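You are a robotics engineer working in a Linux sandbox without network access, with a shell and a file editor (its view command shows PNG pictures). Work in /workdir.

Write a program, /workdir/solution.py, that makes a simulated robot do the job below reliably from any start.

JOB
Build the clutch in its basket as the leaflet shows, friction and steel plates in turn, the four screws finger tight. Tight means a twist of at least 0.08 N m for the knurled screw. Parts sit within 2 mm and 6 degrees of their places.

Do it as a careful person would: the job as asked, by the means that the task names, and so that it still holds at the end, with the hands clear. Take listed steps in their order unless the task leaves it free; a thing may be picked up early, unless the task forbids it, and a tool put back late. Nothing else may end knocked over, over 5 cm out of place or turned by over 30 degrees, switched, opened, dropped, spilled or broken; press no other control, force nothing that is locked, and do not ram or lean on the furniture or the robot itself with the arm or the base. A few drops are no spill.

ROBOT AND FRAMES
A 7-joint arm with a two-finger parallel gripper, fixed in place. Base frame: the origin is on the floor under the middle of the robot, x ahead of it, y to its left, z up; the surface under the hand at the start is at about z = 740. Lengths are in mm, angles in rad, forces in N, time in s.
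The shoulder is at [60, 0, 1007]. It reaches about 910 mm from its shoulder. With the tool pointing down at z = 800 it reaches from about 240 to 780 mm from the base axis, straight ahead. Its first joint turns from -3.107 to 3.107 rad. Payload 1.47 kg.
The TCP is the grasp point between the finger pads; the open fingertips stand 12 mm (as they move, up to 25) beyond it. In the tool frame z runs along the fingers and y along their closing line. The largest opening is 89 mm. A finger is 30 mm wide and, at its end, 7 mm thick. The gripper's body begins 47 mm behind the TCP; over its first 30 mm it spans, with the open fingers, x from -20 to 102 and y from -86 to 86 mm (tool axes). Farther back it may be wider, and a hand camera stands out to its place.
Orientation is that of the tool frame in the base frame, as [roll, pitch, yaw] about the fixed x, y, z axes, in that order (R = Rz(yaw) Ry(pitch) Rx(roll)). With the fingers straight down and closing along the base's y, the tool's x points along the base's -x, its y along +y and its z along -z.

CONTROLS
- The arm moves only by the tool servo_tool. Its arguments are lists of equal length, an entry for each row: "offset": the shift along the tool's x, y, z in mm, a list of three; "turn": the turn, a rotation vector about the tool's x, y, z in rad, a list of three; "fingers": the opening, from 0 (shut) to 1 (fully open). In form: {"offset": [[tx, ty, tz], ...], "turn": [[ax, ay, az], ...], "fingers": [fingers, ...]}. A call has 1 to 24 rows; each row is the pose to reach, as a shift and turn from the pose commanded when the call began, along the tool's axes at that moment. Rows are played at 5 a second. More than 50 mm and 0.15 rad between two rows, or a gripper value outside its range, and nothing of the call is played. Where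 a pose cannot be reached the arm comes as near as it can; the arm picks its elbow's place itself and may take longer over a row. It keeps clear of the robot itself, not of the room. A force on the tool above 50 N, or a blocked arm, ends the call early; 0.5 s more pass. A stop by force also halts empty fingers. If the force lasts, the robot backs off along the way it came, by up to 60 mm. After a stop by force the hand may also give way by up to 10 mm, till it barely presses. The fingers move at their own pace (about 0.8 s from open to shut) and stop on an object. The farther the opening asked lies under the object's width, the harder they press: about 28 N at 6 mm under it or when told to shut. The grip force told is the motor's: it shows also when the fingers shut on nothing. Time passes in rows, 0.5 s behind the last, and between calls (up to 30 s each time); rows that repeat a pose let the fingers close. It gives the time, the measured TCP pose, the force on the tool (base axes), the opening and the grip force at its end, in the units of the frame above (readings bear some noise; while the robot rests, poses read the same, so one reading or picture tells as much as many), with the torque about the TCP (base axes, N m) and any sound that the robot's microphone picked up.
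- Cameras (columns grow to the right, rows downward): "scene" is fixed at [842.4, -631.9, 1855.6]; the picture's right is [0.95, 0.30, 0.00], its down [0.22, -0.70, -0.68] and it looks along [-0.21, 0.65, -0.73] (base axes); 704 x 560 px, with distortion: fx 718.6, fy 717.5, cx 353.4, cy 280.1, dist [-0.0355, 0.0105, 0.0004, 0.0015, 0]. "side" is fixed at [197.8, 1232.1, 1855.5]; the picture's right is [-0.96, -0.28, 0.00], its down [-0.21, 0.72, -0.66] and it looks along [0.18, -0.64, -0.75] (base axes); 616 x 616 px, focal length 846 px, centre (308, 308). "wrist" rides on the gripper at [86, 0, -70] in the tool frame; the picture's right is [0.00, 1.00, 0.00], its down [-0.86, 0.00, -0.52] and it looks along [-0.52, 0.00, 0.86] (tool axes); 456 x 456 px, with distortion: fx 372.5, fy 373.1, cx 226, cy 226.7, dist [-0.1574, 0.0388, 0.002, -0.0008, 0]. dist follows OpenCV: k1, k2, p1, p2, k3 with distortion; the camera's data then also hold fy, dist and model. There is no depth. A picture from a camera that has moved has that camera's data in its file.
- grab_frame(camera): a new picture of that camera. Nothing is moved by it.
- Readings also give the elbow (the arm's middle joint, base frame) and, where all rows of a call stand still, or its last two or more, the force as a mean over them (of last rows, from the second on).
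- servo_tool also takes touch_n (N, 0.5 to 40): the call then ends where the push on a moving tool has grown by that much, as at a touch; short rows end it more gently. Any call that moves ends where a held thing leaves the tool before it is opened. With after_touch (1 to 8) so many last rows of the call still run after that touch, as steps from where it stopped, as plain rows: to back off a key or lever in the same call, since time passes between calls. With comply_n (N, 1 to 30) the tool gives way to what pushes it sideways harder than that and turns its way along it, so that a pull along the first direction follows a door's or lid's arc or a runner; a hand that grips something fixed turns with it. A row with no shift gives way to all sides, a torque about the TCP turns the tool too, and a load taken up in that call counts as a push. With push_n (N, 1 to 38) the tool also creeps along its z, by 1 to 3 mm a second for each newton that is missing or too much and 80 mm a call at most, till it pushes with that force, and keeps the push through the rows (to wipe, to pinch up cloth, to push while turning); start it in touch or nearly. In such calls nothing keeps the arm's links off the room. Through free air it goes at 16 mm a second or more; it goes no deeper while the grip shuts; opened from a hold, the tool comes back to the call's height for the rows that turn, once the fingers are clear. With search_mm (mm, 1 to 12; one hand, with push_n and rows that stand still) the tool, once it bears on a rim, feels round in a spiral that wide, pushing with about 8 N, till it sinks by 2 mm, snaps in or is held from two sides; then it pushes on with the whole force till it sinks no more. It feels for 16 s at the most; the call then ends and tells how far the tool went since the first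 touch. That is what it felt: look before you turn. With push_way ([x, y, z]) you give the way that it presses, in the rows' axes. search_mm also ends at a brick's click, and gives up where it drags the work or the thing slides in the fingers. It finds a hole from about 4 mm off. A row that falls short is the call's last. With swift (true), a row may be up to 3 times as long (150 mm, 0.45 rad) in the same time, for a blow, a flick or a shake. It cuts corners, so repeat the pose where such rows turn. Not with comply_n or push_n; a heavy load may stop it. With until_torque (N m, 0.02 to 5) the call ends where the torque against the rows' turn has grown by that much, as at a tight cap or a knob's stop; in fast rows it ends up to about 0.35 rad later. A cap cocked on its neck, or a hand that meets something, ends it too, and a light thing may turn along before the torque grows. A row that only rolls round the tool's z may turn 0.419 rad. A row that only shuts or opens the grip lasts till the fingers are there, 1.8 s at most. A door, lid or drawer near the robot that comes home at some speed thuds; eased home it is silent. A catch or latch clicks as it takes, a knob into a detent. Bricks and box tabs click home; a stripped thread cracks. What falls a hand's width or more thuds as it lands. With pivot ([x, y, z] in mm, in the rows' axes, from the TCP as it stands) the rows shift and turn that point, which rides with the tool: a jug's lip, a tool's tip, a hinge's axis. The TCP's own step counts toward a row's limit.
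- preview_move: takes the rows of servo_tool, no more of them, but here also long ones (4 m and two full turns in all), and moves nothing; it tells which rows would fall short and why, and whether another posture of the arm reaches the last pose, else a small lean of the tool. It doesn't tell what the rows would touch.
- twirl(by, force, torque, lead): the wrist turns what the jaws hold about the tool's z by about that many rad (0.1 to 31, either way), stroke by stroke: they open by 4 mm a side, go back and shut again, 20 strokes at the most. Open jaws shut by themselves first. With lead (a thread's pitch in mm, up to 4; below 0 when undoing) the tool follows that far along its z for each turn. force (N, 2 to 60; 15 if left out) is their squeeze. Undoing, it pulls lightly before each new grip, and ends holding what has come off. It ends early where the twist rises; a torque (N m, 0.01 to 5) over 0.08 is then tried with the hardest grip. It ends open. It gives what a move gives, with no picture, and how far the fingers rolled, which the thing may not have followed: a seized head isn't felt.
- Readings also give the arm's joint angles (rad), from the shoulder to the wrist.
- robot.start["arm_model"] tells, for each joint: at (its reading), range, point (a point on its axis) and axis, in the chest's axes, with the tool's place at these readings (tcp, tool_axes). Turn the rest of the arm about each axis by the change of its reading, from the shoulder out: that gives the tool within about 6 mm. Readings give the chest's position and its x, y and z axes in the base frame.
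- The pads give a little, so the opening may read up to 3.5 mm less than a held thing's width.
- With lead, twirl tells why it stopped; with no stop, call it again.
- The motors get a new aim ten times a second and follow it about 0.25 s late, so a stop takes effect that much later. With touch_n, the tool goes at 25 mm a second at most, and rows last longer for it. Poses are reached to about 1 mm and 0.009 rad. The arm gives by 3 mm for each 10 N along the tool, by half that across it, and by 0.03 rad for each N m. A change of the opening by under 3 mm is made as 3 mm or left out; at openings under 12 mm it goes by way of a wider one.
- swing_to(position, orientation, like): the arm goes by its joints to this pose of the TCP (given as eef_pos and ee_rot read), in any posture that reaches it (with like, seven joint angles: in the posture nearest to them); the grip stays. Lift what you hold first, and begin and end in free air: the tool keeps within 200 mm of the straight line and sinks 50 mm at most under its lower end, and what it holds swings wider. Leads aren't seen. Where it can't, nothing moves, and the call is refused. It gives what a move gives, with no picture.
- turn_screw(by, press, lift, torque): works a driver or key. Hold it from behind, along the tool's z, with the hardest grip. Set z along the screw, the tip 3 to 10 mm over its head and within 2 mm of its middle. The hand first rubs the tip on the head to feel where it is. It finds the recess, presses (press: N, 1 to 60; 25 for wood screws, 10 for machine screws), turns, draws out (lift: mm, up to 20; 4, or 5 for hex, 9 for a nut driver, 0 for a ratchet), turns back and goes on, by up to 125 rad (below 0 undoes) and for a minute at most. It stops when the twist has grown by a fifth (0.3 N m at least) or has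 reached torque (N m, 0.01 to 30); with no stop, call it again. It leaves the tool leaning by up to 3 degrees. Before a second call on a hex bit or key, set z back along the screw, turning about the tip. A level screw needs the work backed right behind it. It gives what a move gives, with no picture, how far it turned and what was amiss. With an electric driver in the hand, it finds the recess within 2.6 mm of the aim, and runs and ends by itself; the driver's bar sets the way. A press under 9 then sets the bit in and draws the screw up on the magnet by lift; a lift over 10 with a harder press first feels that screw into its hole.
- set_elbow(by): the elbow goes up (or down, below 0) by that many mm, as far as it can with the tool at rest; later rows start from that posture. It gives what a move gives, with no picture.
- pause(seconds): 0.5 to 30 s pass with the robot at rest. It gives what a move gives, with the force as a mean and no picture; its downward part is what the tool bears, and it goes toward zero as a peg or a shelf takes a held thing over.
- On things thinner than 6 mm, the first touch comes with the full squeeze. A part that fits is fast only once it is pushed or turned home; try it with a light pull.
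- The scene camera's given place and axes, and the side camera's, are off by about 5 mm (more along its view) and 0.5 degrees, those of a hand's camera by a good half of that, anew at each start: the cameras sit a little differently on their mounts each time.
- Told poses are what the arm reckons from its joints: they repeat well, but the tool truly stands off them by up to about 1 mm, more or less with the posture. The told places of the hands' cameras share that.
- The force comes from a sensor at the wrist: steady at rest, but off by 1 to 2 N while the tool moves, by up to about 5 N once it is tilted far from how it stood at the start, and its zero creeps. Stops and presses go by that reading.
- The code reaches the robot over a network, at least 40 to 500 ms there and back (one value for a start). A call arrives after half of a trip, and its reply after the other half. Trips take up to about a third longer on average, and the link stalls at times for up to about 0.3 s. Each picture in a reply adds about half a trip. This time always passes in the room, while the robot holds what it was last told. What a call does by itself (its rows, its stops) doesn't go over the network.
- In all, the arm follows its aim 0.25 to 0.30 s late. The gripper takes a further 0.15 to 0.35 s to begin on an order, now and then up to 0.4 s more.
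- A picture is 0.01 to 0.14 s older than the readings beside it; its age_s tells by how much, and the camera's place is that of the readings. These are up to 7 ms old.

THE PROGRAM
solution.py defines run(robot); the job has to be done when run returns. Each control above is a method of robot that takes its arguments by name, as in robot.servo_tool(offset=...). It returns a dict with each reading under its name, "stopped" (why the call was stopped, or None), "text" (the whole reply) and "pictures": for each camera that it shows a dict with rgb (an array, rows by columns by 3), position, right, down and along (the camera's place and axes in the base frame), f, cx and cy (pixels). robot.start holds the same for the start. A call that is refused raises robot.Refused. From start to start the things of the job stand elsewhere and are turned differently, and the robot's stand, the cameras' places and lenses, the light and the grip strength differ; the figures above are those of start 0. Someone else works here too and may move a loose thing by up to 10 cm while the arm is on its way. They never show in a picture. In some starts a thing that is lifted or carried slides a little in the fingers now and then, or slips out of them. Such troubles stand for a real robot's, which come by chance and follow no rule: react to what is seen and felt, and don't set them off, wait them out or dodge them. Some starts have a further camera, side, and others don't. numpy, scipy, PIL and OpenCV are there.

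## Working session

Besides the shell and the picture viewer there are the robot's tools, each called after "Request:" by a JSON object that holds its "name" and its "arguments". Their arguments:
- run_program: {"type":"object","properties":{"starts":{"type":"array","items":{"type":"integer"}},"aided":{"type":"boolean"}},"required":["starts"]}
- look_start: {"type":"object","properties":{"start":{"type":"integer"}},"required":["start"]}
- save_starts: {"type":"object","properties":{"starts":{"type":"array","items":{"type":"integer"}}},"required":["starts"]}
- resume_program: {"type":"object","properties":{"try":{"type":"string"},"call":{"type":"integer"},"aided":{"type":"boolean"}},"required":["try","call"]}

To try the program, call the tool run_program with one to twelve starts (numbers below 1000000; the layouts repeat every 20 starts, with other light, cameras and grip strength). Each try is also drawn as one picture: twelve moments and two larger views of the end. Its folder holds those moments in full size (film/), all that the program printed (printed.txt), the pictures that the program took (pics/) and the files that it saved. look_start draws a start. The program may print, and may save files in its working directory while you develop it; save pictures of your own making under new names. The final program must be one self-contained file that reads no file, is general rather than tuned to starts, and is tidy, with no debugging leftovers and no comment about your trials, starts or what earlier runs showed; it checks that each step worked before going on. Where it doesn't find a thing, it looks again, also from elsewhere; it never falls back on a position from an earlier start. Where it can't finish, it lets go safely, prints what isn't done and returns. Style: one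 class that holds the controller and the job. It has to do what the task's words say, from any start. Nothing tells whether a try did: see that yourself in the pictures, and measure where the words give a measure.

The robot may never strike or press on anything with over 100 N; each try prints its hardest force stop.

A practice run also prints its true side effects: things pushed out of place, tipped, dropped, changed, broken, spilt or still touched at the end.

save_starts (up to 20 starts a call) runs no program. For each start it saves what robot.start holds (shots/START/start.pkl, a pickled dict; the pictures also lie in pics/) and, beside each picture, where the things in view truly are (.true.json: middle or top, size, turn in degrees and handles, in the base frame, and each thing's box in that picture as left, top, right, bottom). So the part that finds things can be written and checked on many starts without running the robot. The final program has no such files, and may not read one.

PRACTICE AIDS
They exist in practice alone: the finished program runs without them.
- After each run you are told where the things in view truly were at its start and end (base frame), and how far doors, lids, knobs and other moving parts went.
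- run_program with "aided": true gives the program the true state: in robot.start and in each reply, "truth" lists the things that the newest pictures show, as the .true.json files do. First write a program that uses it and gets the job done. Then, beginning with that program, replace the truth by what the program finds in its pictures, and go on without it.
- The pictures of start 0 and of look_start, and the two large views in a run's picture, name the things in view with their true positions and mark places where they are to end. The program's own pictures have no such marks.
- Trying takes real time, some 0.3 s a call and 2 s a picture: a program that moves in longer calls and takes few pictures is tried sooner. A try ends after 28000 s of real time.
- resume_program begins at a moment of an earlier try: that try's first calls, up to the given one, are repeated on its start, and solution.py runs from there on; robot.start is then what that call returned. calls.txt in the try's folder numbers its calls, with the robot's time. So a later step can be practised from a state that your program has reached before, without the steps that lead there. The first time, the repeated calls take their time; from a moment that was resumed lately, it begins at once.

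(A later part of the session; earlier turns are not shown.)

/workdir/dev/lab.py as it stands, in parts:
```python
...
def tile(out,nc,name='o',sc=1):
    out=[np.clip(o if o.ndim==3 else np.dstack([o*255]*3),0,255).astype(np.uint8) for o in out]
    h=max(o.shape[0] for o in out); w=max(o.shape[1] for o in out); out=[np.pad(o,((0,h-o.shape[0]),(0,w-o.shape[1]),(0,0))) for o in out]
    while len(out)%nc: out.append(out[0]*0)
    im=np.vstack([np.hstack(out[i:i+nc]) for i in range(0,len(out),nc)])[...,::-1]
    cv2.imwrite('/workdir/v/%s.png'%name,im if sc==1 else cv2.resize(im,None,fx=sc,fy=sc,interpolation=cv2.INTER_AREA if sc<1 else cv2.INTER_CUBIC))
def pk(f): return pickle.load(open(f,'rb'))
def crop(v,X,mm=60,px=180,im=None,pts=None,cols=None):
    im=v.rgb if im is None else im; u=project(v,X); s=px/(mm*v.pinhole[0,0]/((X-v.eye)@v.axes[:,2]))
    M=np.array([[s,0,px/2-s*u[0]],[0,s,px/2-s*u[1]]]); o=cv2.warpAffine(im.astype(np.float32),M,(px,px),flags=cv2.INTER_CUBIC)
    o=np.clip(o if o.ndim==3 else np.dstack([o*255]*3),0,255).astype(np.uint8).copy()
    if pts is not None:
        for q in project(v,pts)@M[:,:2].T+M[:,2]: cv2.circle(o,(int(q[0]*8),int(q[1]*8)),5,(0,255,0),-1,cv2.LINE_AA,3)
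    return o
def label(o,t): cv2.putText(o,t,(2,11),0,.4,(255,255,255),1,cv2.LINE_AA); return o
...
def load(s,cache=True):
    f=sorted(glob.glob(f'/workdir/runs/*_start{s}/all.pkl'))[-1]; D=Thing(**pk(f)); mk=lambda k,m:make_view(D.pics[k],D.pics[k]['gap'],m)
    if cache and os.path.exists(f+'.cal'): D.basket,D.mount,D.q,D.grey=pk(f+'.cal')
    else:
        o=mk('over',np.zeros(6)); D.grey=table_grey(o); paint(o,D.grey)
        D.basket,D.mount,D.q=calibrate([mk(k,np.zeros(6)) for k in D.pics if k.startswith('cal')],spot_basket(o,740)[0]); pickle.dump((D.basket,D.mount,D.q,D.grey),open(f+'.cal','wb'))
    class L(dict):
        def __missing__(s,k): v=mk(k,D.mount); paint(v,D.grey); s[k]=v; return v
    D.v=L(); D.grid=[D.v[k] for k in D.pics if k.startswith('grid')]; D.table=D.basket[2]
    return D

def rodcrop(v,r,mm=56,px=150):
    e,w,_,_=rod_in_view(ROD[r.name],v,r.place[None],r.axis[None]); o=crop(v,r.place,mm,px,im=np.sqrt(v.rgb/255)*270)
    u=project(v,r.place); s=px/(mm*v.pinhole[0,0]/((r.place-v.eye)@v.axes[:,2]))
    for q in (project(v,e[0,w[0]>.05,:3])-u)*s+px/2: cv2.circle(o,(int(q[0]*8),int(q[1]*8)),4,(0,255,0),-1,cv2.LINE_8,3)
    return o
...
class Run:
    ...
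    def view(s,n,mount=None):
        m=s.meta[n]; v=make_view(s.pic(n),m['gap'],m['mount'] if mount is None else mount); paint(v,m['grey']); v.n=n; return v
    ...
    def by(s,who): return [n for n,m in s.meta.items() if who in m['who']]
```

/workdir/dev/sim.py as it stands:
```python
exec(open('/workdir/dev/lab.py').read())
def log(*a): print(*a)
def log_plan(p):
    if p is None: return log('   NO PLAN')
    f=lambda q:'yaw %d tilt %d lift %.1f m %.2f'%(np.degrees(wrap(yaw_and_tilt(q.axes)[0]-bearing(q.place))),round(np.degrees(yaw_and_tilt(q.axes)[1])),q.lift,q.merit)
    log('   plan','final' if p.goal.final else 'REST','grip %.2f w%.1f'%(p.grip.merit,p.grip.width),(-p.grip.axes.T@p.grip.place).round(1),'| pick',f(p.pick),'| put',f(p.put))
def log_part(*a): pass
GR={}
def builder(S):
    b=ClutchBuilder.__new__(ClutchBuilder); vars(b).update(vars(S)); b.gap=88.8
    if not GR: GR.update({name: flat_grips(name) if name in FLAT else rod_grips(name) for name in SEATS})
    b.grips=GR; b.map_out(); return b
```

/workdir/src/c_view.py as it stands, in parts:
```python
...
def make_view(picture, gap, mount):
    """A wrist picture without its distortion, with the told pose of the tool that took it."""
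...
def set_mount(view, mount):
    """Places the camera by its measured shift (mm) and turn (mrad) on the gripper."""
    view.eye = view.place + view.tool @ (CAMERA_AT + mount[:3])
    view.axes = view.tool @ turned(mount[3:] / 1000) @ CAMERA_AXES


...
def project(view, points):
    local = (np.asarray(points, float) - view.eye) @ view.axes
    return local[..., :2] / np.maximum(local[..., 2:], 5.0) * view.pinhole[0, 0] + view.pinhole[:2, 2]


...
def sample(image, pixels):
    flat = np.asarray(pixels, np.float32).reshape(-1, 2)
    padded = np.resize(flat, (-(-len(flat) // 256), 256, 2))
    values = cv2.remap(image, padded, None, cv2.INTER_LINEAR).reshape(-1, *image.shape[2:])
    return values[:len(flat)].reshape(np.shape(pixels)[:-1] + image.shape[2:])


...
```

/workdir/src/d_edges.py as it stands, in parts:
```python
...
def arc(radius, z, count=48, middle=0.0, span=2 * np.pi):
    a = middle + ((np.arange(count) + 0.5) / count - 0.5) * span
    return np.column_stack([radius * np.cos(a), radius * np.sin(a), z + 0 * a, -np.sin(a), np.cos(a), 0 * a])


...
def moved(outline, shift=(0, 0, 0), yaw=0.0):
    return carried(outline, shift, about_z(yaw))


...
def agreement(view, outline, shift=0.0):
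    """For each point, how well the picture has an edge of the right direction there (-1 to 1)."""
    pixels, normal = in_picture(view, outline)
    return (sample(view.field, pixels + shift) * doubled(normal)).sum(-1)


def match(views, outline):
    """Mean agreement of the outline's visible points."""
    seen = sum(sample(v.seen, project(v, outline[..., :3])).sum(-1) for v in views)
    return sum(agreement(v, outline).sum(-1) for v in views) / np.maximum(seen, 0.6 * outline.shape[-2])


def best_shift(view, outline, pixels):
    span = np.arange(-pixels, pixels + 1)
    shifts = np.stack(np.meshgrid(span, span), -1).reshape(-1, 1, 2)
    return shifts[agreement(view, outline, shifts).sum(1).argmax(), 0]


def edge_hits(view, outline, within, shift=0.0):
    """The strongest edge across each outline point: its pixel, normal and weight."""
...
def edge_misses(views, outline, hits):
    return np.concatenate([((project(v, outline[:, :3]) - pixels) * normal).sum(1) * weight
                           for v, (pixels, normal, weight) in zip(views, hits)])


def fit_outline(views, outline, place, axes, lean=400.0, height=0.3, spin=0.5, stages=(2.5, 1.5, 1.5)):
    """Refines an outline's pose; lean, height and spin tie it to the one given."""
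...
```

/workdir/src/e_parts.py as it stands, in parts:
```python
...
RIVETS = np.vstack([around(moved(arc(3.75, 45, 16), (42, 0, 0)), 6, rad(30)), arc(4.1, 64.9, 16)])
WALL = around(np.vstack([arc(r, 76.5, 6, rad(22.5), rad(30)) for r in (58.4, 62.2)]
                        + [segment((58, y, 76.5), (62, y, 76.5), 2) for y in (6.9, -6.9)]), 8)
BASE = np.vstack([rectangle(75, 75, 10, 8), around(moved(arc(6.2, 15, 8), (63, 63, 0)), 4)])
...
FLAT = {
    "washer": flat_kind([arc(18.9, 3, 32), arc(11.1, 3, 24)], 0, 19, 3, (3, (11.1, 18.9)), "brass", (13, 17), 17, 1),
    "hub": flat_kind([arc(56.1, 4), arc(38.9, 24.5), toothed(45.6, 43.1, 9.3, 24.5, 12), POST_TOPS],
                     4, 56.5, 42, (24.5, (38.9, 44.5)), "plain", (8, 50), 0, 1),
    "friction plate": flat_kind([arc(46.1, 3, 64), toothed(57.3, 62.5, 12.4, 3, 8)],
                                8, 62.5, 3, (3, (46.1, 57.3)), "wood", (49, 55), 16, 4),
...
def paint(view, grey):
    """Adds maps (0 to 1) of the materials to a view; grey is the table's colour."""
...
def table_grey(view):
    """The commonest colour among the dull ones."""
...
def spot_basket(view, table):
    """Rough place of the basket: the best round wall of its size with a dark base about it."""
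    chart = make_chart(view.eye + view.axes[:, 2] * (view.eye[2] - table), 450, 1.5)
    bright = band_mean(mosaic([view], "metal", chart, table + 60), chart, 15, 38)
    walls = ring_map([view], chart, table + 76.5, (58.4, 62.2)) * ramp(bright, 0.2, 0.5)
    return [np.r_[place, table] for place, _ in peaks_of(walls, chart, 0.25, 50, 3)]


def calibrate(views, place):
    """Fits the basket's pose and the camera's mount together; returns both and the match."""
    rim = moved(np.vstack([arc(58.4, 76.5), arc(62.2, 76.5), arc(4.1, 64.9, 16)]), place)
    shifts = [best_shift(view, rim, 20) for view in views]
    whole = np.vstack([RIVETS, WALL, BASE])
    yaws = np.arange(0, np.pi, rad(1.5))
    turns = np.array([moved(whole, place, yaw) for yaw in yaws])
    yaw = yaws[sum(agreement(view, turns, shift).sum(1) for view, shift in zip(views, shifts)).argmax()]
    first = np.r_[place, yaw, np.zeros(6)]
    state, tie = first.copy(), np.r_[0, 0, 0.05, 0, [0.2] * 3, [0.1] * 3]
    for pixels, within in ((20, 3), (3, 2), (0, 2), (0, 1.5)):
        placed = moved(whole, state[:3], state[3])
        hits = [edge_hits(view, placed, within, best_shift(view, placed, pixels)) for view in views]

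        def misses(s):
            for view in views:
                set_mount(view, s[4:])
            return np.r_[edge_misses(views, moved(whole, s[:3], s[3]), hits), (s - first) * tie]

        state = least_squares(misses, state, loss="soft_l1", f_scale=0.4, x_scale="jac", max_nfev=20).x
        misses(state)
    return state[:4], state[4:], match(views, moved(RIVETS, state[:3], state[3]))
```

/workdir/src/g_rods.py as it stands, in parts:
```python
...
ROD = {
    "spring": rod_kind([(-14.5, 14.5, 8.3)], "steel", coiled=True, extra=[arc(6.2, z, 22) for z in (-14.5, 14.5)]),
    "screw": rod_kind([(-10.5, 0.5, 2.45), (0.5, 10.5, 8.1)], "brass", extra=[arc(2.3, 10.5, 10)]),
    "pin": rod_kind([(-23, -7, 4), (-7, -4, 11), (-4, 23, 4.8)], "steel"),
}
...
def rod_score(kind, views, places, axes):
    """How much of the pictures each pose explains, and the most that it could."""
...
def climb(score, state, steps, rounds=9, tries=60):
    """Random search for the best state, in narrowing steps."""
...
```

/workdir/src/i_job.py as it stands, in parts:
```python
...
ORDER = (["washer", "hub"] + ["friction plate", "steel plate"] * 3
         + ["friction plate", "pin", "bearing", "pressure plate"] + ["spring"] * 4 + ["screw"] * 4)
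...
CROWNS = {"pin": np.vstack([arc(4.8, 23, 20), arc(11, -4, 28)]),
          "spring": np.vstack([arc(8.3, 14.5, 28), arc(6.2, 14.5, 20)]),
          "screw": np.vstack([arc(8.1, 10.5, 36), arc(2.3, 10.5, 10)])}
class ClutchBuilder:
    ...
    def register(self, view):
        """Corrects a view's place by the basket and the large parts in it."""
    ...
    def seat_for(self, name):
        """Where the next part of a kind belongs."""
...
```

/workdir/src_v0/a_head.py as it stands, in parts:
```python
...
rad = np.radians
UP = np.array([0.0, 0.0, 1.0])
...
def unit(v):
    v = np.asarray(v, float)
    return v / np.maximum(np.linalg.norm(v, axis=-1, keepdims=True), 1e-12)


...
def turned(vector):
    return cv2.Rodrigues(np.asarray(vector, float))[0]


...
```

```bash
cd /workdir; cat runs/024_start24/log.txt | cut -c1-200; cat > /tmp/a.py <<'EOF'
exec(open('/workdir/dev/sim.py').read())
R=Run('024_start24'); ns=sorted(R.meta); print(ns)
V=[R.view(n) for n in ns[:5]]
P=spot_basket(V[0],740); print(P)
pose,mount,q=calibrate(V[1:]+V[:1],P[0]); print(pose,mount,q)
out=[]
for v in V:
    o=v.rgb.copy()
    for u in project(v,moved(np.vstack([RIVETS,WALL,BASE]),pose[:3],pose[3])[:,:3]): cv2.circle(o,tuple(u.round().astype(int)),1,(0,255,0),-1)
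    out.append(o)
tile(out,3,sc=.8)
print([t for t in R.meta[ns[1]]['truth'] if 'bask' in t['name']])
EOF
python3 /tmp/a.py
```

```text
  15 basket [550.15 396.8  737.63   0.76] [-0.26  0.86  4.11 -7.18 -4.77 21.82] 0.48
  27 basket [477.81 292.68 719.2    2.25] [  2.42   4.61  22.58 -23.12 -15.07  45.43] 0.05
  39 basket [436.87 317.93 735.87   0.81] [  0.19   0.17   5.15  10.36  -4.63 -18.69] 0.09
  54 basket [522.49 424.05 753.13   0.83] [  2.28   6.68 -14.4   84.55   4.05 -17.57] 0.1
  75 basket [567.12 366.92 746.62   0.76] [ -1.41   2.74  -6.37 -50.65   4.65  10.55] 0.1
  87 basket [469.11 280.28 732.51   1.  ] [  2.56  -4.4    9.66 -32.96 -17.65  24.93] 0.07
[3, 6, 9, 12, 15, 18, 21, 24, 27, 30, 33, 36, 39, 42, 45, 48, 51, 54, 57, 60, 63, 66, 69, 72, 75, 78, 81, 84, 87]
[array([548.66, 394.94, 740.  ]), array([476.66, 291.44, 740.  ]), array([436.16, 319.94, 740.  ])]
[550.15 396.8  737.63   0.76] [-0.26  0.86  4.11 -7.18 -4.77 21.82] 0.4769155635378933
[]
```

View /workdir/v/o.png

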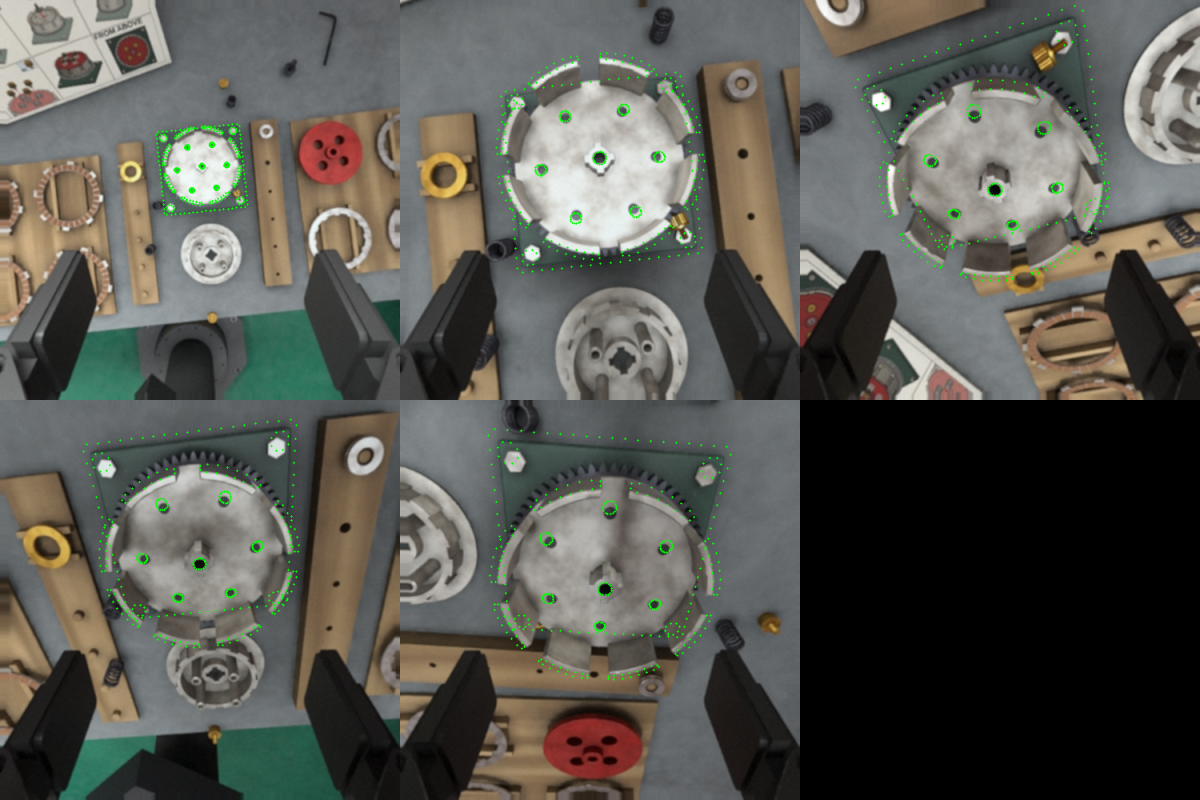

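```bash
cd /workdir; cat > /tmp/a.py <<'EOF'
exec(open('/workdir/dev/sim.py').read())
def calibrate2(views, place):
    whole = np.vstack([RIVETS, WALL, BASE])
    rim = moved(np.vstack([arc(58.4, 76.5), arc(62.2, 76.5), arc(4.1, 64.9, 16)]), place)
    shifts = [best_shift(view, rim, 20) for view in views]
    yaws = np.arange(0, np.pi, rad(1.5))
    turns = np.array([moved(whole, place, yaw) for yaw in yaws])
    yaw = yaws[sum(agreement(view, turns, shift).sum(1) for view, shift in zip(views, shifts)).argmax()]
    first = np.r_[place, yaw, np.zeros(6)]
    tie = np.r_[0, 0, 0.05, 0, [0.2] * 3, [0.1] * 3]
    res=[]
    for stages in (((whole,20, 3), (whole,3, 2), (whole,0, 2), (whole,0, 1.5)),((RIVETS,16, 2), (RIVETS,3, 2),(whole,0,3), (whole,0, 2), (whole,0, 1.5)),((RIVETS,16, 2), (whole,3, 3),(whole,0,3), (whole,0, 2), (whole,0, 1.5))):
      state=first.copy()
      for v in views: set_mount(v,state[4:])
      for outline, pixels, within in stages:
        placed = moved(outline, state[:3], state[3])
        hits = [edge_hits(view, placed, within, best_shift(view, placed, pixels)) for view in views]
        def misses(s):
            for view in views:
                set_mount(view, s[4:])
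            return np.r_[edge_misses(views, moved(outline, s[:3], s[3]), hits), (s - first) * tie]
        state = least_squares(misses, state, loss="soft_l1", f_scale=0.4, x_scale="jac", max_nfev=20).x
        misses(state)
      res.append((state,match(views, moved(RIVETS, state[:3], state[3])),match(views, moved(whole, state[:3], state[3]))))
    return res
S=[]
for s in range(20,26):
    R=Run('024_start%d'%s); ns=sorted(R.meta); V=[R.view(n,np.zeros(6)) for n in ns[:5]]; S.append((s,V[1:]+V[:1]))
for s in range(20):
    F=glob.glob(f'/workdir/runs/*_start{s}/all.pkl')
    if not F: continue
    D=Thing(**pk(sorted(F)[-1])); mk=lambda k:make_view(D.pics[k],D.pics[k]['gap'],np.zeros(6)); o=mk('over'); paint(o,table_grey(o)); S.append((s,[mk(k) for k in D.pics if k.startswith('cal')][:4]+[o]))
for s,V in S:
    P=spot_basket(V[-1],740); r=calibrate2(V,P[0]); print(s,[(round(float(a),2),round(float(b),2)) for _,a,b in r],r[1][0][2:])
EOF
python3 /tmp/a.py
```

```text
Traceback (most recent call last):
  File "/tmp/a.py", line 32, in <module>
    D=Thing(**pk(sorted(F)[-1])); mk=lambda k:make_view(D.pics[k],D.pics[k]['gap'],np.zeros(6)); o=mk('over'); paint(o,table_grey(o)); S.append((s,[mk(k) for k in D.pics if k.startswith('cal')][:4]+[o]))
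                                                                                                   ~~^^^^^^^^
  File "/tmp/a.py", line 32, in <lambda>
    D=Thing(**pk(sorted(F)[-1])); mk=lambda k:make_view(D.pics[k],D.pics[k]['gap'],np.zeros(6)); o=mk('over'); paint(o,table_grey(o)); S.append((s,[mk(k) for k in D.pics if k.startswith('cal')][:4]+[o]))
                                                        ^^^^^^
AttributeError: 'types.SimpleNamespace' object has no attribute 'pics'
```

```bash
cd /workdir; sed -i "s/D=Thing(\*\*pk(sorted(F)\[-1\])); mk=/D=Thing(**pk(sorted(F)[-1]))\n    if not hasattr(D,'pics'): continue\n    mk=/" /tmp/a.py; python3 /tmp/a.py
```

```text
20 [(0.97, 0.79), (0.97, 0.79), (0.97, 0.79)] [738.67   0.78  -5.31  -1.93   5.03  -7.34  -3.7    2.52]
21 [(0.97, 0.8), (0.97, 0.8), (0.97, 0.8)] [739.9    0.78   1.65  -1.65  -2.29   3.75  -2.45  -3.05]
22 [(0.97, 0.79), (0.97, 0.79), (0.97, 0.79)] [739.34   0.78   0.34   3.77   2.49  -2.22   3.07   5.81]
23 [(0.97, 0.78), (0.97, 0.78), (0.97, 0.78)] [739.34   0.79  -5.2   -1.88   1.59   1.13   0.31  -6.58]
24 [(0.48, 0.36), (0.96, 0.76), (0.96, 0.76)] [739.27   0.78   5.09   0.81  -7.41  -1.69  -2.96   9.27]
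25 [(0.97, 0.81), (0.97, 0.81), (0.97, 0.81)] [739.6    0.78   3.09   0.67  -2.71  -2.78  -6.21   8.65]
```

```bash
cd /workdir; python3 - <<'EOF'
import re
f='src/e_parts.py'; s=open(f).read()
a=s.index('def calibrate(')
s=s[:a]+'''def calibrate(views, place):
    """Fits the basket's pose and the camera's mount together; returns both and the match."""
    rim = moved(np.vstack([arc(58.4, 76.5), arc(62.2, 76.5), arc(4.1, 64.9, 16)]), place)
    shifts = [best_shift(view, rim, 24) for view in views]
    whole = np.vstack([RIVETS, WALL, BASE])
    yaws = np.arange(0, np.pi, rad(1.5))
    turns = np.array([moved(whole, place, yaw) for yaw in yaws])
    yaw = yaws[sum(agreement(view, turns, shift).sum(1) for view, shift in zip(views, shifts)).argmax()]
    first, tie, results = np.r_[place, yaw, np.zeros(6)], np.r_[0, 0, 0.05, 0, [0.2] * 3, [0.1] * 3], []

    def placed(outline, state):
        for view in views:
            set_mount(view, state[4:])
        return moved(outline, state[:3], state[3])

    for lead, turn in ((RIVETS, 0), (RIVETS, np.pi / 2), (whole, 0)):
        state = first + turn * np.eye(10)[3]
        for outline, pixels, within in ((lead, 22, 3), (lead, 5, 2), (whole, 0, 3), (whole, 0, 2), (whole, 0, 1.5)):
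            now = placed(outline, state)
            hits = [edge_hits(view, now, within, best_shift(view, now, pixels)) for view in views]
            state = least_squares(lambda s: np.r_[edge_misses(views, placed(outline, s), hits), (s - first) * tie],
                                  state, loss="soft_l1", f_scale=0.4, x_scale="jac", max_nfev=20).x
        results.append((state[:4], state[4:], match(views, placed(whole, state))))
    return max(results, key=lambda result: result[2])
'''
open(f,'w').write(s)
EOF
cat > /tmp/a.py <<'EOF'
exec(open('/workdir/dev/sim.py').read())
rng=np.random.default_rng(1)
for s in range(20,26):
  R=Run('024_start%d'%s); ns=sorted(R.meta); o=[]
  for k in range(6):
    V=[R.view(n,np.zeros(6)) for n in ns[:5]]; d=rng.normal(size=3)*3*(k>0); w=rng.normal(size=3)*.004*(k>0)
    for v in V: v.place=v.place+v.tool@d; v.tool=v.tool@turned(w); set_mount(v,np.zeros(6))
    P=spot_basket(V[0],740); t=time.time(); p,m,q=calibrate(V[1:]+V[:1],P[0]); o.append(round(float(q),2))
  print(s,o,time.time()-t)
EOF
python3 /tmp/a.py
```

```text
20 [0.79, 0.79, 0.79, 0.79, 0.79, 0.79] 0.549738883972168
21 [0.8, 0.8, 0.8, 0.8, 0.8, 0.8] 0.5630810260772705
22 [0.79, 0.79, 0.79, 0.79, 0.79, 0.79] 0.5727355480194092
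23 [0.78, 0.78, 0.78, 0.78, 0.78, 0.78] 0.5951964855194092
24 [0.76, 0.76, 0.76, 0.76, 0.76, 0.76] 0.7073533535003662
25 [0.81, 0.81, 0.81, 0.81, 0.81, 0.81] 0.9563820362091064
```

```bash
cd /workdir; cat > /tmp/a.py <<'EOF'
exec(open('/workdir/dev/sim.py').read())
out=[]
for s in (21,22,23,25):
  R=Run('024_start%d'%s)
  for n in R.by('put'):
    h=R.meta[n]['held']
    if h.name not in ROD: continue
    v=R.view(n); part=Thing(name=h.name,place=v.place+v.tool@h.place,axes=v.tool@h.axes)
    hinge,axis=v.tool[:,1],part.axes[:,2]
    def pose(st):
        sw=st[...,3:]; return part.place+st[...,:3]@v.tool.T,np.cos(sw)*axis+np.sin(sw)*np.cross(hinge,axis)
    sc=lambda st:rod_score(ROD[h.name],[v],*pose(st))[0]
    z,full=rod_score(ROD[h.name],[v],part.place[None],axis[None])
    ray=v.tool.T@unit(part.place-v.eye); perp=np.cross([0,1,0],ray)
    a=climb(lambda q:sc(np.c_[q[:,:1]*perp+q[:,1:]*[0,1,0],0*q[:,0]]),np.zeros(2),np.array([1,.3]))
    sa=np.r_[a[0]*perp+[0,a[1],0],0]
    b=climb(sc,sa,np.array([1.2,.2,1.2,.08]),12)
    T=[t for t in R.meta[n]['truth'] if h.name in t['name'] and np.linalg.norm(t['centre']-part.place)<20]
    print(s,n,h.name,'full %.0f zero %.0f shift %.0f free %.0f'%(full[0],z[0],sc(sa[None])[0],sc(b[None])[0]),sa[:3].round(1),b[:3].round(1),np.degrees(b[3]).round(1),'| true',(v.tool.T@(T[0]['centre']-part.place)).round(1) if T else '',T[0]['tilt'] if T else '',np.degrees(np.arccos(abs(axis[2]))).round(1))
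    out.append(label(rodcrop(v,Thing(name=h.name,place=part.place,axis=axis),50,170),'%d %d'%(s,n)))
tile(out,7)
EOF
python3 /tmp/a.py
```

```text
21 528 pin full 99 zero 57 shift 64 free 71 [-0.5 -0.2 -0.4] [-1.9 -0.2  2.1] -2.5 | true [ 0.6 -0.9 -1.1] 1 nan
21 644 spring full 84 zero 54 shift 61 free 63 [0.5 0.6 0.5] [-3.1  0.3  3.8] 2.9 | true [-0.3  0.1 -1.4] 3 nan
21 690 spring full 106 zero 89 shift 92 free 98 [ 0.  -0.4  0. ] [-0.5 -0.2 -0.7] -6.1 | true [ 0.2 -0.1 -2.2] 0 nan
21 732 spring full 106 zero 80 shift 81 free 97 [ 0.1 -0.3  0.1] [-2.5  0.1  2.8] -4.2 | true [ 1.1  0.5 -1.1] 0 nan
22 531 pin full 88 zero 45 shift 58 free 68 [-0.6 -0.3 -0.5] [-2.2 -0.3  1.7] -2.2 | true [ 0.3 -1.3 -1.1] 0 nan
22 653 spring full 110 zero 64 shift 72 free 86 [0.4 0.5 0.4] [-2.6  0.4  1.6] 5.2 | true [-0.5 -0.9 -0.5] 90 89.7
23 654 pin full 49 zero 32 shift 38 free 40 [0.3 0.2 0.3] [-1.9  0.2  2.4] -0.2 | true [ 0.1  1.6 -1.2] 0 nan
23 779 spring full 80 zero 53 shift 56 free 59 [0.3 0.7 0.2] [-3.4  0.7  3.9] -3.8 | true [-1.   1.4  0.1] 0 nan
23 822 spring full 110 zero 77 shift 83 free 90 [0.3 0.5 0.2] [-0.4  0.5  0.1] -3.5 | true [-0.  -0.1 -1.1] 0 nan
23 867 spring full 107 zero 79 shift 79 free 98 [-0.  -0.2 -0. ] [-2.4  0.2  3.1] -5.3 | true [-0.9 -0.1 -1. ] 1 nan
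23 914 spring full 96 zero 76 shift 81 free 90 [ 0.5 -0.1  0.4] [-2.5  0.1  4. ] 0.4 | true [ 2.6  0.9 -2.7] 0 nan
23 960 screw full 69 zero 34 shift 48 free 54 [-0.7  0.4 -0.6] [-3.   0.4  2.4] 0.6 | true   nan
23 1055 screw full 30 zero 10 shift 14 free 15 [0.2 0.3 0.2] [-1.7  0.4  2. ] -5.7 | true   90.0
25 648 pin full 95 zero 49 shift 70 free 83 [1.6 0.3 1.3] [-0.9  0.   5.4] -1.8 | true [-0.4  0.4  3.7] 0 nan
25 770 spring full 83 zero 50 shift 56 free 56 [ 0.5 -1.3  0.5] [ 0.5 -1.2  0.6] -0.0 | true [-0.2  1.1 -0.2] 0 0.2
25 816 spring full 83 zero 71 shift 77 free 91 [-0.1  0.8 -0.1] [-4.1  0.2  4.2] 7.1 | true [-0.4  0.1  0.7] 90 89.8
25 854 spring full 98 zero 74 shift 81 free 93 [-0.9 -0.8 -0.9] [-0.1 -0.6 -0.7] 8.6 | true [-1.1  0.1  1.1] 90 90.0/tmp/a.py:19: RuntimeWarning: invalid value encountered in arccos
  print(s,n,h.name,'full %.0f zero %.0f shift %.0f free %.0f'%(full[0],z[0],sc(sa[None])[0],sc(b[None])[0]),sa[:3].round(1),b[:3].round(1),np.degrees(b[3]).round(1),'| true',(v.tool.T@(T[0]['centre']-part.place)).round(1) if T else '',T[0]['tilt'] if T else '',np.degrees(np.arccos(abs(axis[2]))).round(1))
```

View /workdir/v/o.png

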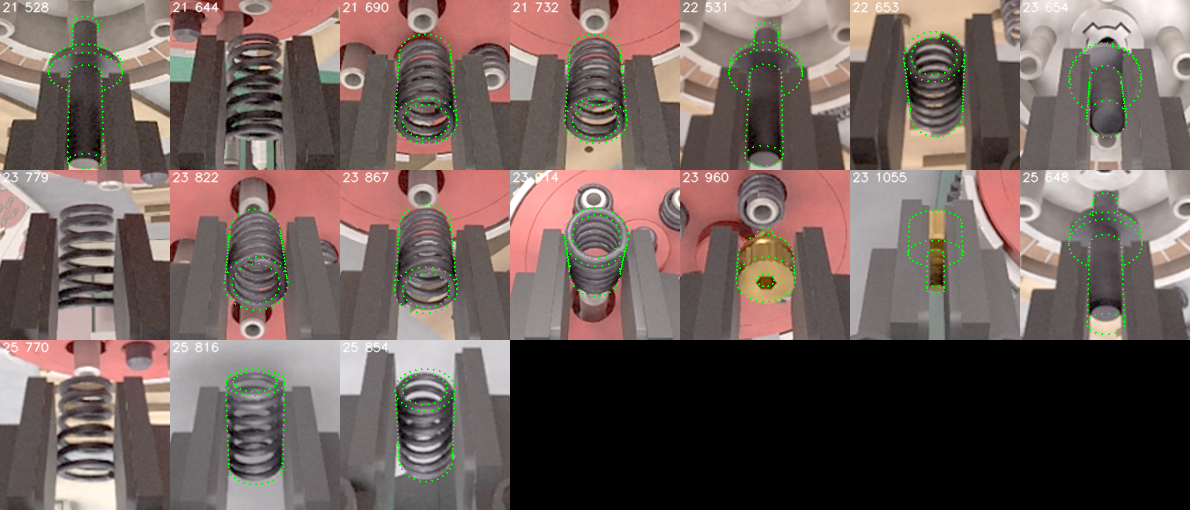

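```bash
cd /workdir; cat > /tmp/a.py <<'EOF'
exec(open('/workdir/dev/sim.py').read())
def log(*a): pass
res={}; out=[]
for s in (21,23,25):
  R=Run('024_start%d'%s); by={}
  for n in R.by('inspect'): by.setdefault(R.meta[n]['built'],[]).append(n)
  for k,ns in by.items():
    S=R.state(ns[0]); b=builder(S); V=[b.register(R.view(n)) for n in ns]
    def test(name,seat,dz=0):
        o=FLAT[name].outline if name in FLAT else CROWNS[name]
        f=fit_outline(V,o,seat.place+dz*UP,seat.axes,height=0.1); col=np.nan
        if name in FLAT:
            pts=arc(np.mean(FLAT[name].band),FLAT[name].rim[0])[:,:3]+f.place; col=np.mean([sample(getattr(v,FLAT[name].colour),project(v,pts)).mean() for v in V])
        return f.match,f.place[2]-seat.place[2]-dz,col
    name=ORDER[k]; seat=b.seat_for(name)
    r=[test(name,seat),test(name,seat,-3),test(name,seat,-8)]
    res.setdefault(name,[]).append(np.ravel(r))
    if k+1<len(ORDER):
        b.built.append(seat); res.setdefault(ORDER[k+1]+' absent',[]).append(np.ravel(test(ORDER[k+1],b.seat_for(ORDER[k+1]))))
    if s==23 and k in(2,3,8,9,10,15): out.append(crop(V[0],b.basket.place+70*UP,150,330))
for n,r in sorted(res.items()): print(n,np.min(r,0),np.max(r,0))
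tile(out,3)
EOF
python3 /tmp/a.py
```

```text
bearing [ 0.52 -0.79  0.99  0.54  2.18  0.99  0.23  0.89  0.99] [ 0.63 -0.21  0.99  0.62  2.76  0.99  0.36  2.96  1.  ]
bearing absent [ 0.33 -2.98  0.98] [ 0.33 -2.64  1.  ]
friction plate [ 0.5  -0.3   0.3   0.49  2.7   0.3   0.21 -0.35  0.26] [0.69 0.16 0.98 0.69 3.1  0.98 0.27 1.68 0.66]
friction plate absent [ 0.29 -3.62  0.  ] [0.57 0.63 0.  ]
hub [ 0.75 -0.07  0.75  0.75  2.93  0.75  0.19  0.88  0.86] [0.77 0.13 0.89 0.77 3.13 0.89 0.21 1.5  0.94]
hub absent [ 0.06 -0.17  1.  ] [0.07 0.43 1.  ]
pin [ 0.69 -1.16   nan  0.69  1.84   nan  0.49  3.85   nan] [ 0.71 -1.08   nan  0.71  1.91   nan  0.57  4.68   nan]
pin absent [ 0.1  -1.65   nan] [0.21 3.05  nan]
pressure plate [ 0.8   0.24  0.96  0.8   3.22  0.96  0.25 -0.32  0.94] [0.82 0.48 1.   0.81 3.35 1.   0.39 3.13 1.  ]
pressure plate absent [0.13 0.47 0.  ] [0.24 2.15 0.  ]
screw [ 0.89  0.24   nan  0.57  0.94   nan  0.44 -1.99   nan] [ 0.89  0.24   nan  0.57  0.94   nan  0.44 -1.99   nan]
screw absent [0.02 0.19  nan] [0.05 0.92  nan]
spring [ 0.31 -1.45   nan  0.31 -0.81   nan  0.39 -1.29   nan] [ 0.83 -0.28   nan  0.77  1.09   nan  0.55  0.95   nan]
spring absent [ 0.31 -1.65   nan] [ 0.53 -0.14   nan]
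steel plate [ 0.43 -0.33  1.    0.43  2.64  1.    0.17  1.48  0.96] [0.49 0.21 1.   0.49 3.22 1.   0.26 2.98 1.  ]
steel plate absent [ 0.3  -1.49  0.  ] [ 0.39 -0.64  0.38]
washer [ 0.75 -0.26  0.73  0.75  2.7   0.73  0.53  3.55  0.68] [0.79 0.   0.77 0.79 2.89 0.77 0.78 7.24 0.76]
```

View /workdir/v/o.png

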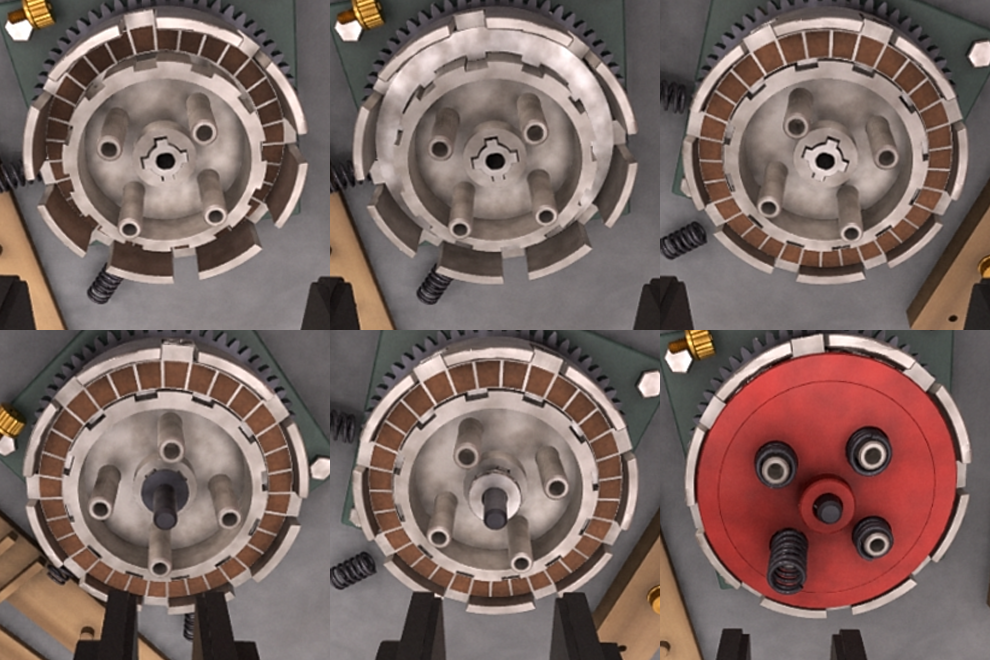

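```bash
cd /workdir; for s in 20 21 22 23 25; do echo "-- $s"; grep -E "^ *[0-9]+ fit (steel|fric|wash|hub|bear|press)" runs/024_start$s/log.txt | sed -E 's/^ *[0-9]+ fit (....).*\] ([0-9.]+) \| true-est (\[[^]]*\]).*/\1 \2 \3/' | head -12 | tr -s ' ' | tr '\n' ';'; echo; done; grep -E "hold|picked|put " runs/024_start25/log.txt | grep -v plan | cut -c1-110 | head -40
```

```text
-- 20
wash 0.97 [-0.6 0.4 1. ];hub 0.72 [-0.4 1.4 2. ];fric 0.9 [-0.6 0.5 1.5];stee 0.78 [-0.2 0.6 1.8];fric 0.89 [-0.4 1.3 1.9];stee 0.89 [-0.6 0.8 1.6];fric 0.86 [-1. 0.6 1.8];stee 0.79 [-0.4 0.8 2.7];stee 0.8 [-0.2 0.4 2.5];stee 0.77 [-0.3 0.7 2.6];stee 0.81 [-0.2 0.4 2.3];stee 0.78 [-0.1 0.7 2.5];
-- 21
wash 0.96 [ 0. -0.2 -0.7];hub 0.76 [-0. -0.2 -0. ];fric 0.9 [0.4 0.9 0.3];stee 0.88 [-0.2 0.3 0. ];fric 0.88 [ 0.1 -0.2 0.1];stee 0.89 [ 0.8 -0.5 -0. ];fric 0.87 [ 0.6 0.5 -0.3];stee 0.82 [0.4 0.6 0.1];fric 0.89 [0.3 0.5 0.3];bear 0.98 [ 0.6 -0.1 -0.1];pres 0.92 [-0. -0.3 -0.5];
-- 22
wash 0.96 [ 0.9 0.6 -0. ];hub 0.71 [0.4 1.2 0.4];fric 0.87 [0.6 0.9 0.3];stee 0.87 [0.4 0.2 0.6];fric 0.89 [0.7 1.1 0.2];stee 0.86 [0.7 1.1 0.4];fric 0.85 [0.1 1.1 0.3];stee 0.87 [-0.1 0.3 0.5];fric 0.86 [0.2 1.2 0.3];bear 0.98 [ 0.4 0.3 -0.1];pres 0.91 [0.4 1. 0.1];
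-- 23
wash 0.95 [ 0. -0.3 0.1];hub 0.75 [-0.3 -0.9 0.3];fric 0.9 [-0.4 -0.7 0.3];stee 0.89 [-0.4 -0.3 0.9];fric 0.89 [-0.6 -0.1 0.4];stee 0.87 [-1.2 -0.9 0.5];fric 0.86 [ 0.1 -0.2 0.5];stee 0.8 [-0.6 -1.2 0.7];fric 0.89 [ 0. -0.8 0.4];bear 0.91 [-0.8 -0.8 0.7];pres 0.92 [-0.1 -0.5 0. ];
-- 25
wash 0.97 [-0.5 0.5 -0. ];hub 0.69 [-0.8 0.2 0. ];fric 0.89 [-1. 0.6 0.1];stee 0.83 [-0.7 0.2 0.3];fric 0.88 [-1.5 0.7 0.2];stee 0.79 [-1.2 -0.2 0.6];fric 0.87 [-1.1 0.2 0.4];stee 0.88 [-1.7 -0.1 0.2];fric 0.88 [-1.6 0.2 0.1];bear 0.97 [-1.2 -0.1 -0.2];pres 0.92 [-0.8 0.8 -0.2];
 275    picked 0.2 38.0 37.8 [0.2, 0.2, 0.5] 
 282    hold [ 0.73  0.01 -0.72] [-0.9 -0.1  0.1] 0.88 38.0
 288    put 1.8 [-0.28  0.27  1.83] [1.6, 1.6, 1.0] 
 316    picked 0.0 64.0 63.6 [0.7, -0.5, 0.6] 
 322    hold [0.02 0.27 0.27] [-0.5 -0.5 -0. ] 0.73 64.0
 329    put 0.1 [0.18 0.01 0.13] [0.2, 0.3, -2.2] 
 357    picked 0.6 77.2 73.18279646811061 [0.1, 0.2, 0.1] 
 363    hold [ 0.87  0.5  -1.29] [-0.3  1.8 -0.3] 0.69 77.2
 371    put -0.3 [ 0.19  0.01 -0.3 ] [0.1, 0.1, 0.0] 
 399    picked -0.6 77.6 73.2 [0.4, 0.1, -0.5] 
 405    hold [ 0.79 -0.03 -1.84] [-0.4  1.6 -0.1] 0.73 77.6
 413    put -0.4 [-0.18 -1.29 -0.42] [0.3, 0.0, -0.2] 
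 439    picked 0.8 77.2 73.18279646811061 [0.2, 0.1, -0.3] 
 445    hold [ 0.14 -0.03 -1.21] [-0.2  1.4  0. ] 0.71 77.2
 453    put 0.4 [-0.68 -0.32  0.36] [0.0, 0.0, -0.2] 
 483    picked 0.4 77.6 73.2 [0.5, 0.3, -0.8] 
 489    hold [-0.11 -0.37 -1.68] [-0.1  1.2 -0.4] 0.67 77.6
 495    put 0.0 [0.3  0.76 0.01] [0.6, 0.4, 0.0] 
 520    picked 1.1 77.2 73.18279646811061 [0.2, 0.1, -0.3] 
 526    hold [ 0.63  0.18 -1.59] [-0.2  1.  -0.3] 0.71 77.2
 533    put 0.4 [-0.19 -0.21  0.35] [0.2, 0.0, -0.3] 
 559    picked -0.3 78.0 73.2 [0.4, 0.1, -0.5] 
 565    hold [ 0.57 -0.07 -1.97] [-0.1 -0.3  0.1] 0.75 78.0
 570    put -0.0 [-0.22  0.01 -0.04] [0.4, 0.2, -0.5] 
 596    picked 0.8 77.2 73.18279646811061 [0.4, 0.3, 0.0] 
 602    hold [ 0.39 -0.18 -1.22] [-0.4  1.5  0.1] 0.68 77.2
 610    put 0.1 [-0.04 -0.71  0.08] [0.6, 0.0, -0.5] 
 642    picked 0.2 10.0 9.6 [0.2, 0.1, -0.1] 
 648    hold [-0.11  0.17  4.25] [-0.  -1.8  0. ] 0.73 10.0
 654    put -1.2 [ 0.25 -0.18 -1.16] [0.0, 0.7, -0.4] 
 681    picked 0.2 23.6 23.8 [0.4, -0.1, 0.1] 
 687    hold [-0.33 -0.06 -0.39] [ 0.2  0.6 -0.6] 0.81 23.6
 693    put 0.2 [-0.47 -0.18  0.17] [0.6, 0.5, 0.0] 
 721    picked 0.3 24.0 23.6 [1.0, 0.3, 0.1] 
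 727    hold [ 0.29 -0.15 -0.04] [-0.2  0.7 -0.1] 0.79 24.0
 735    put 0.1 [-0.6   0.77  0.12] [0.5, 0.0, -1.5] 
 764    picked 0.6 16.8 16.6 [0.4, 0.4, -0.1] 
 770    hold [-0.93  0.58  1.57] [ 0.  -1.8  0. ] 0.67 16.8
 774    put 16.3 [-0.14 -0.03 16.27] [0.3, 0.3, 0.4] stopped in row 3: the force on the tool changed by as muc
 809    picked -0.3 16.8 16.6 [0.7, 0.5, -0.1] 
```

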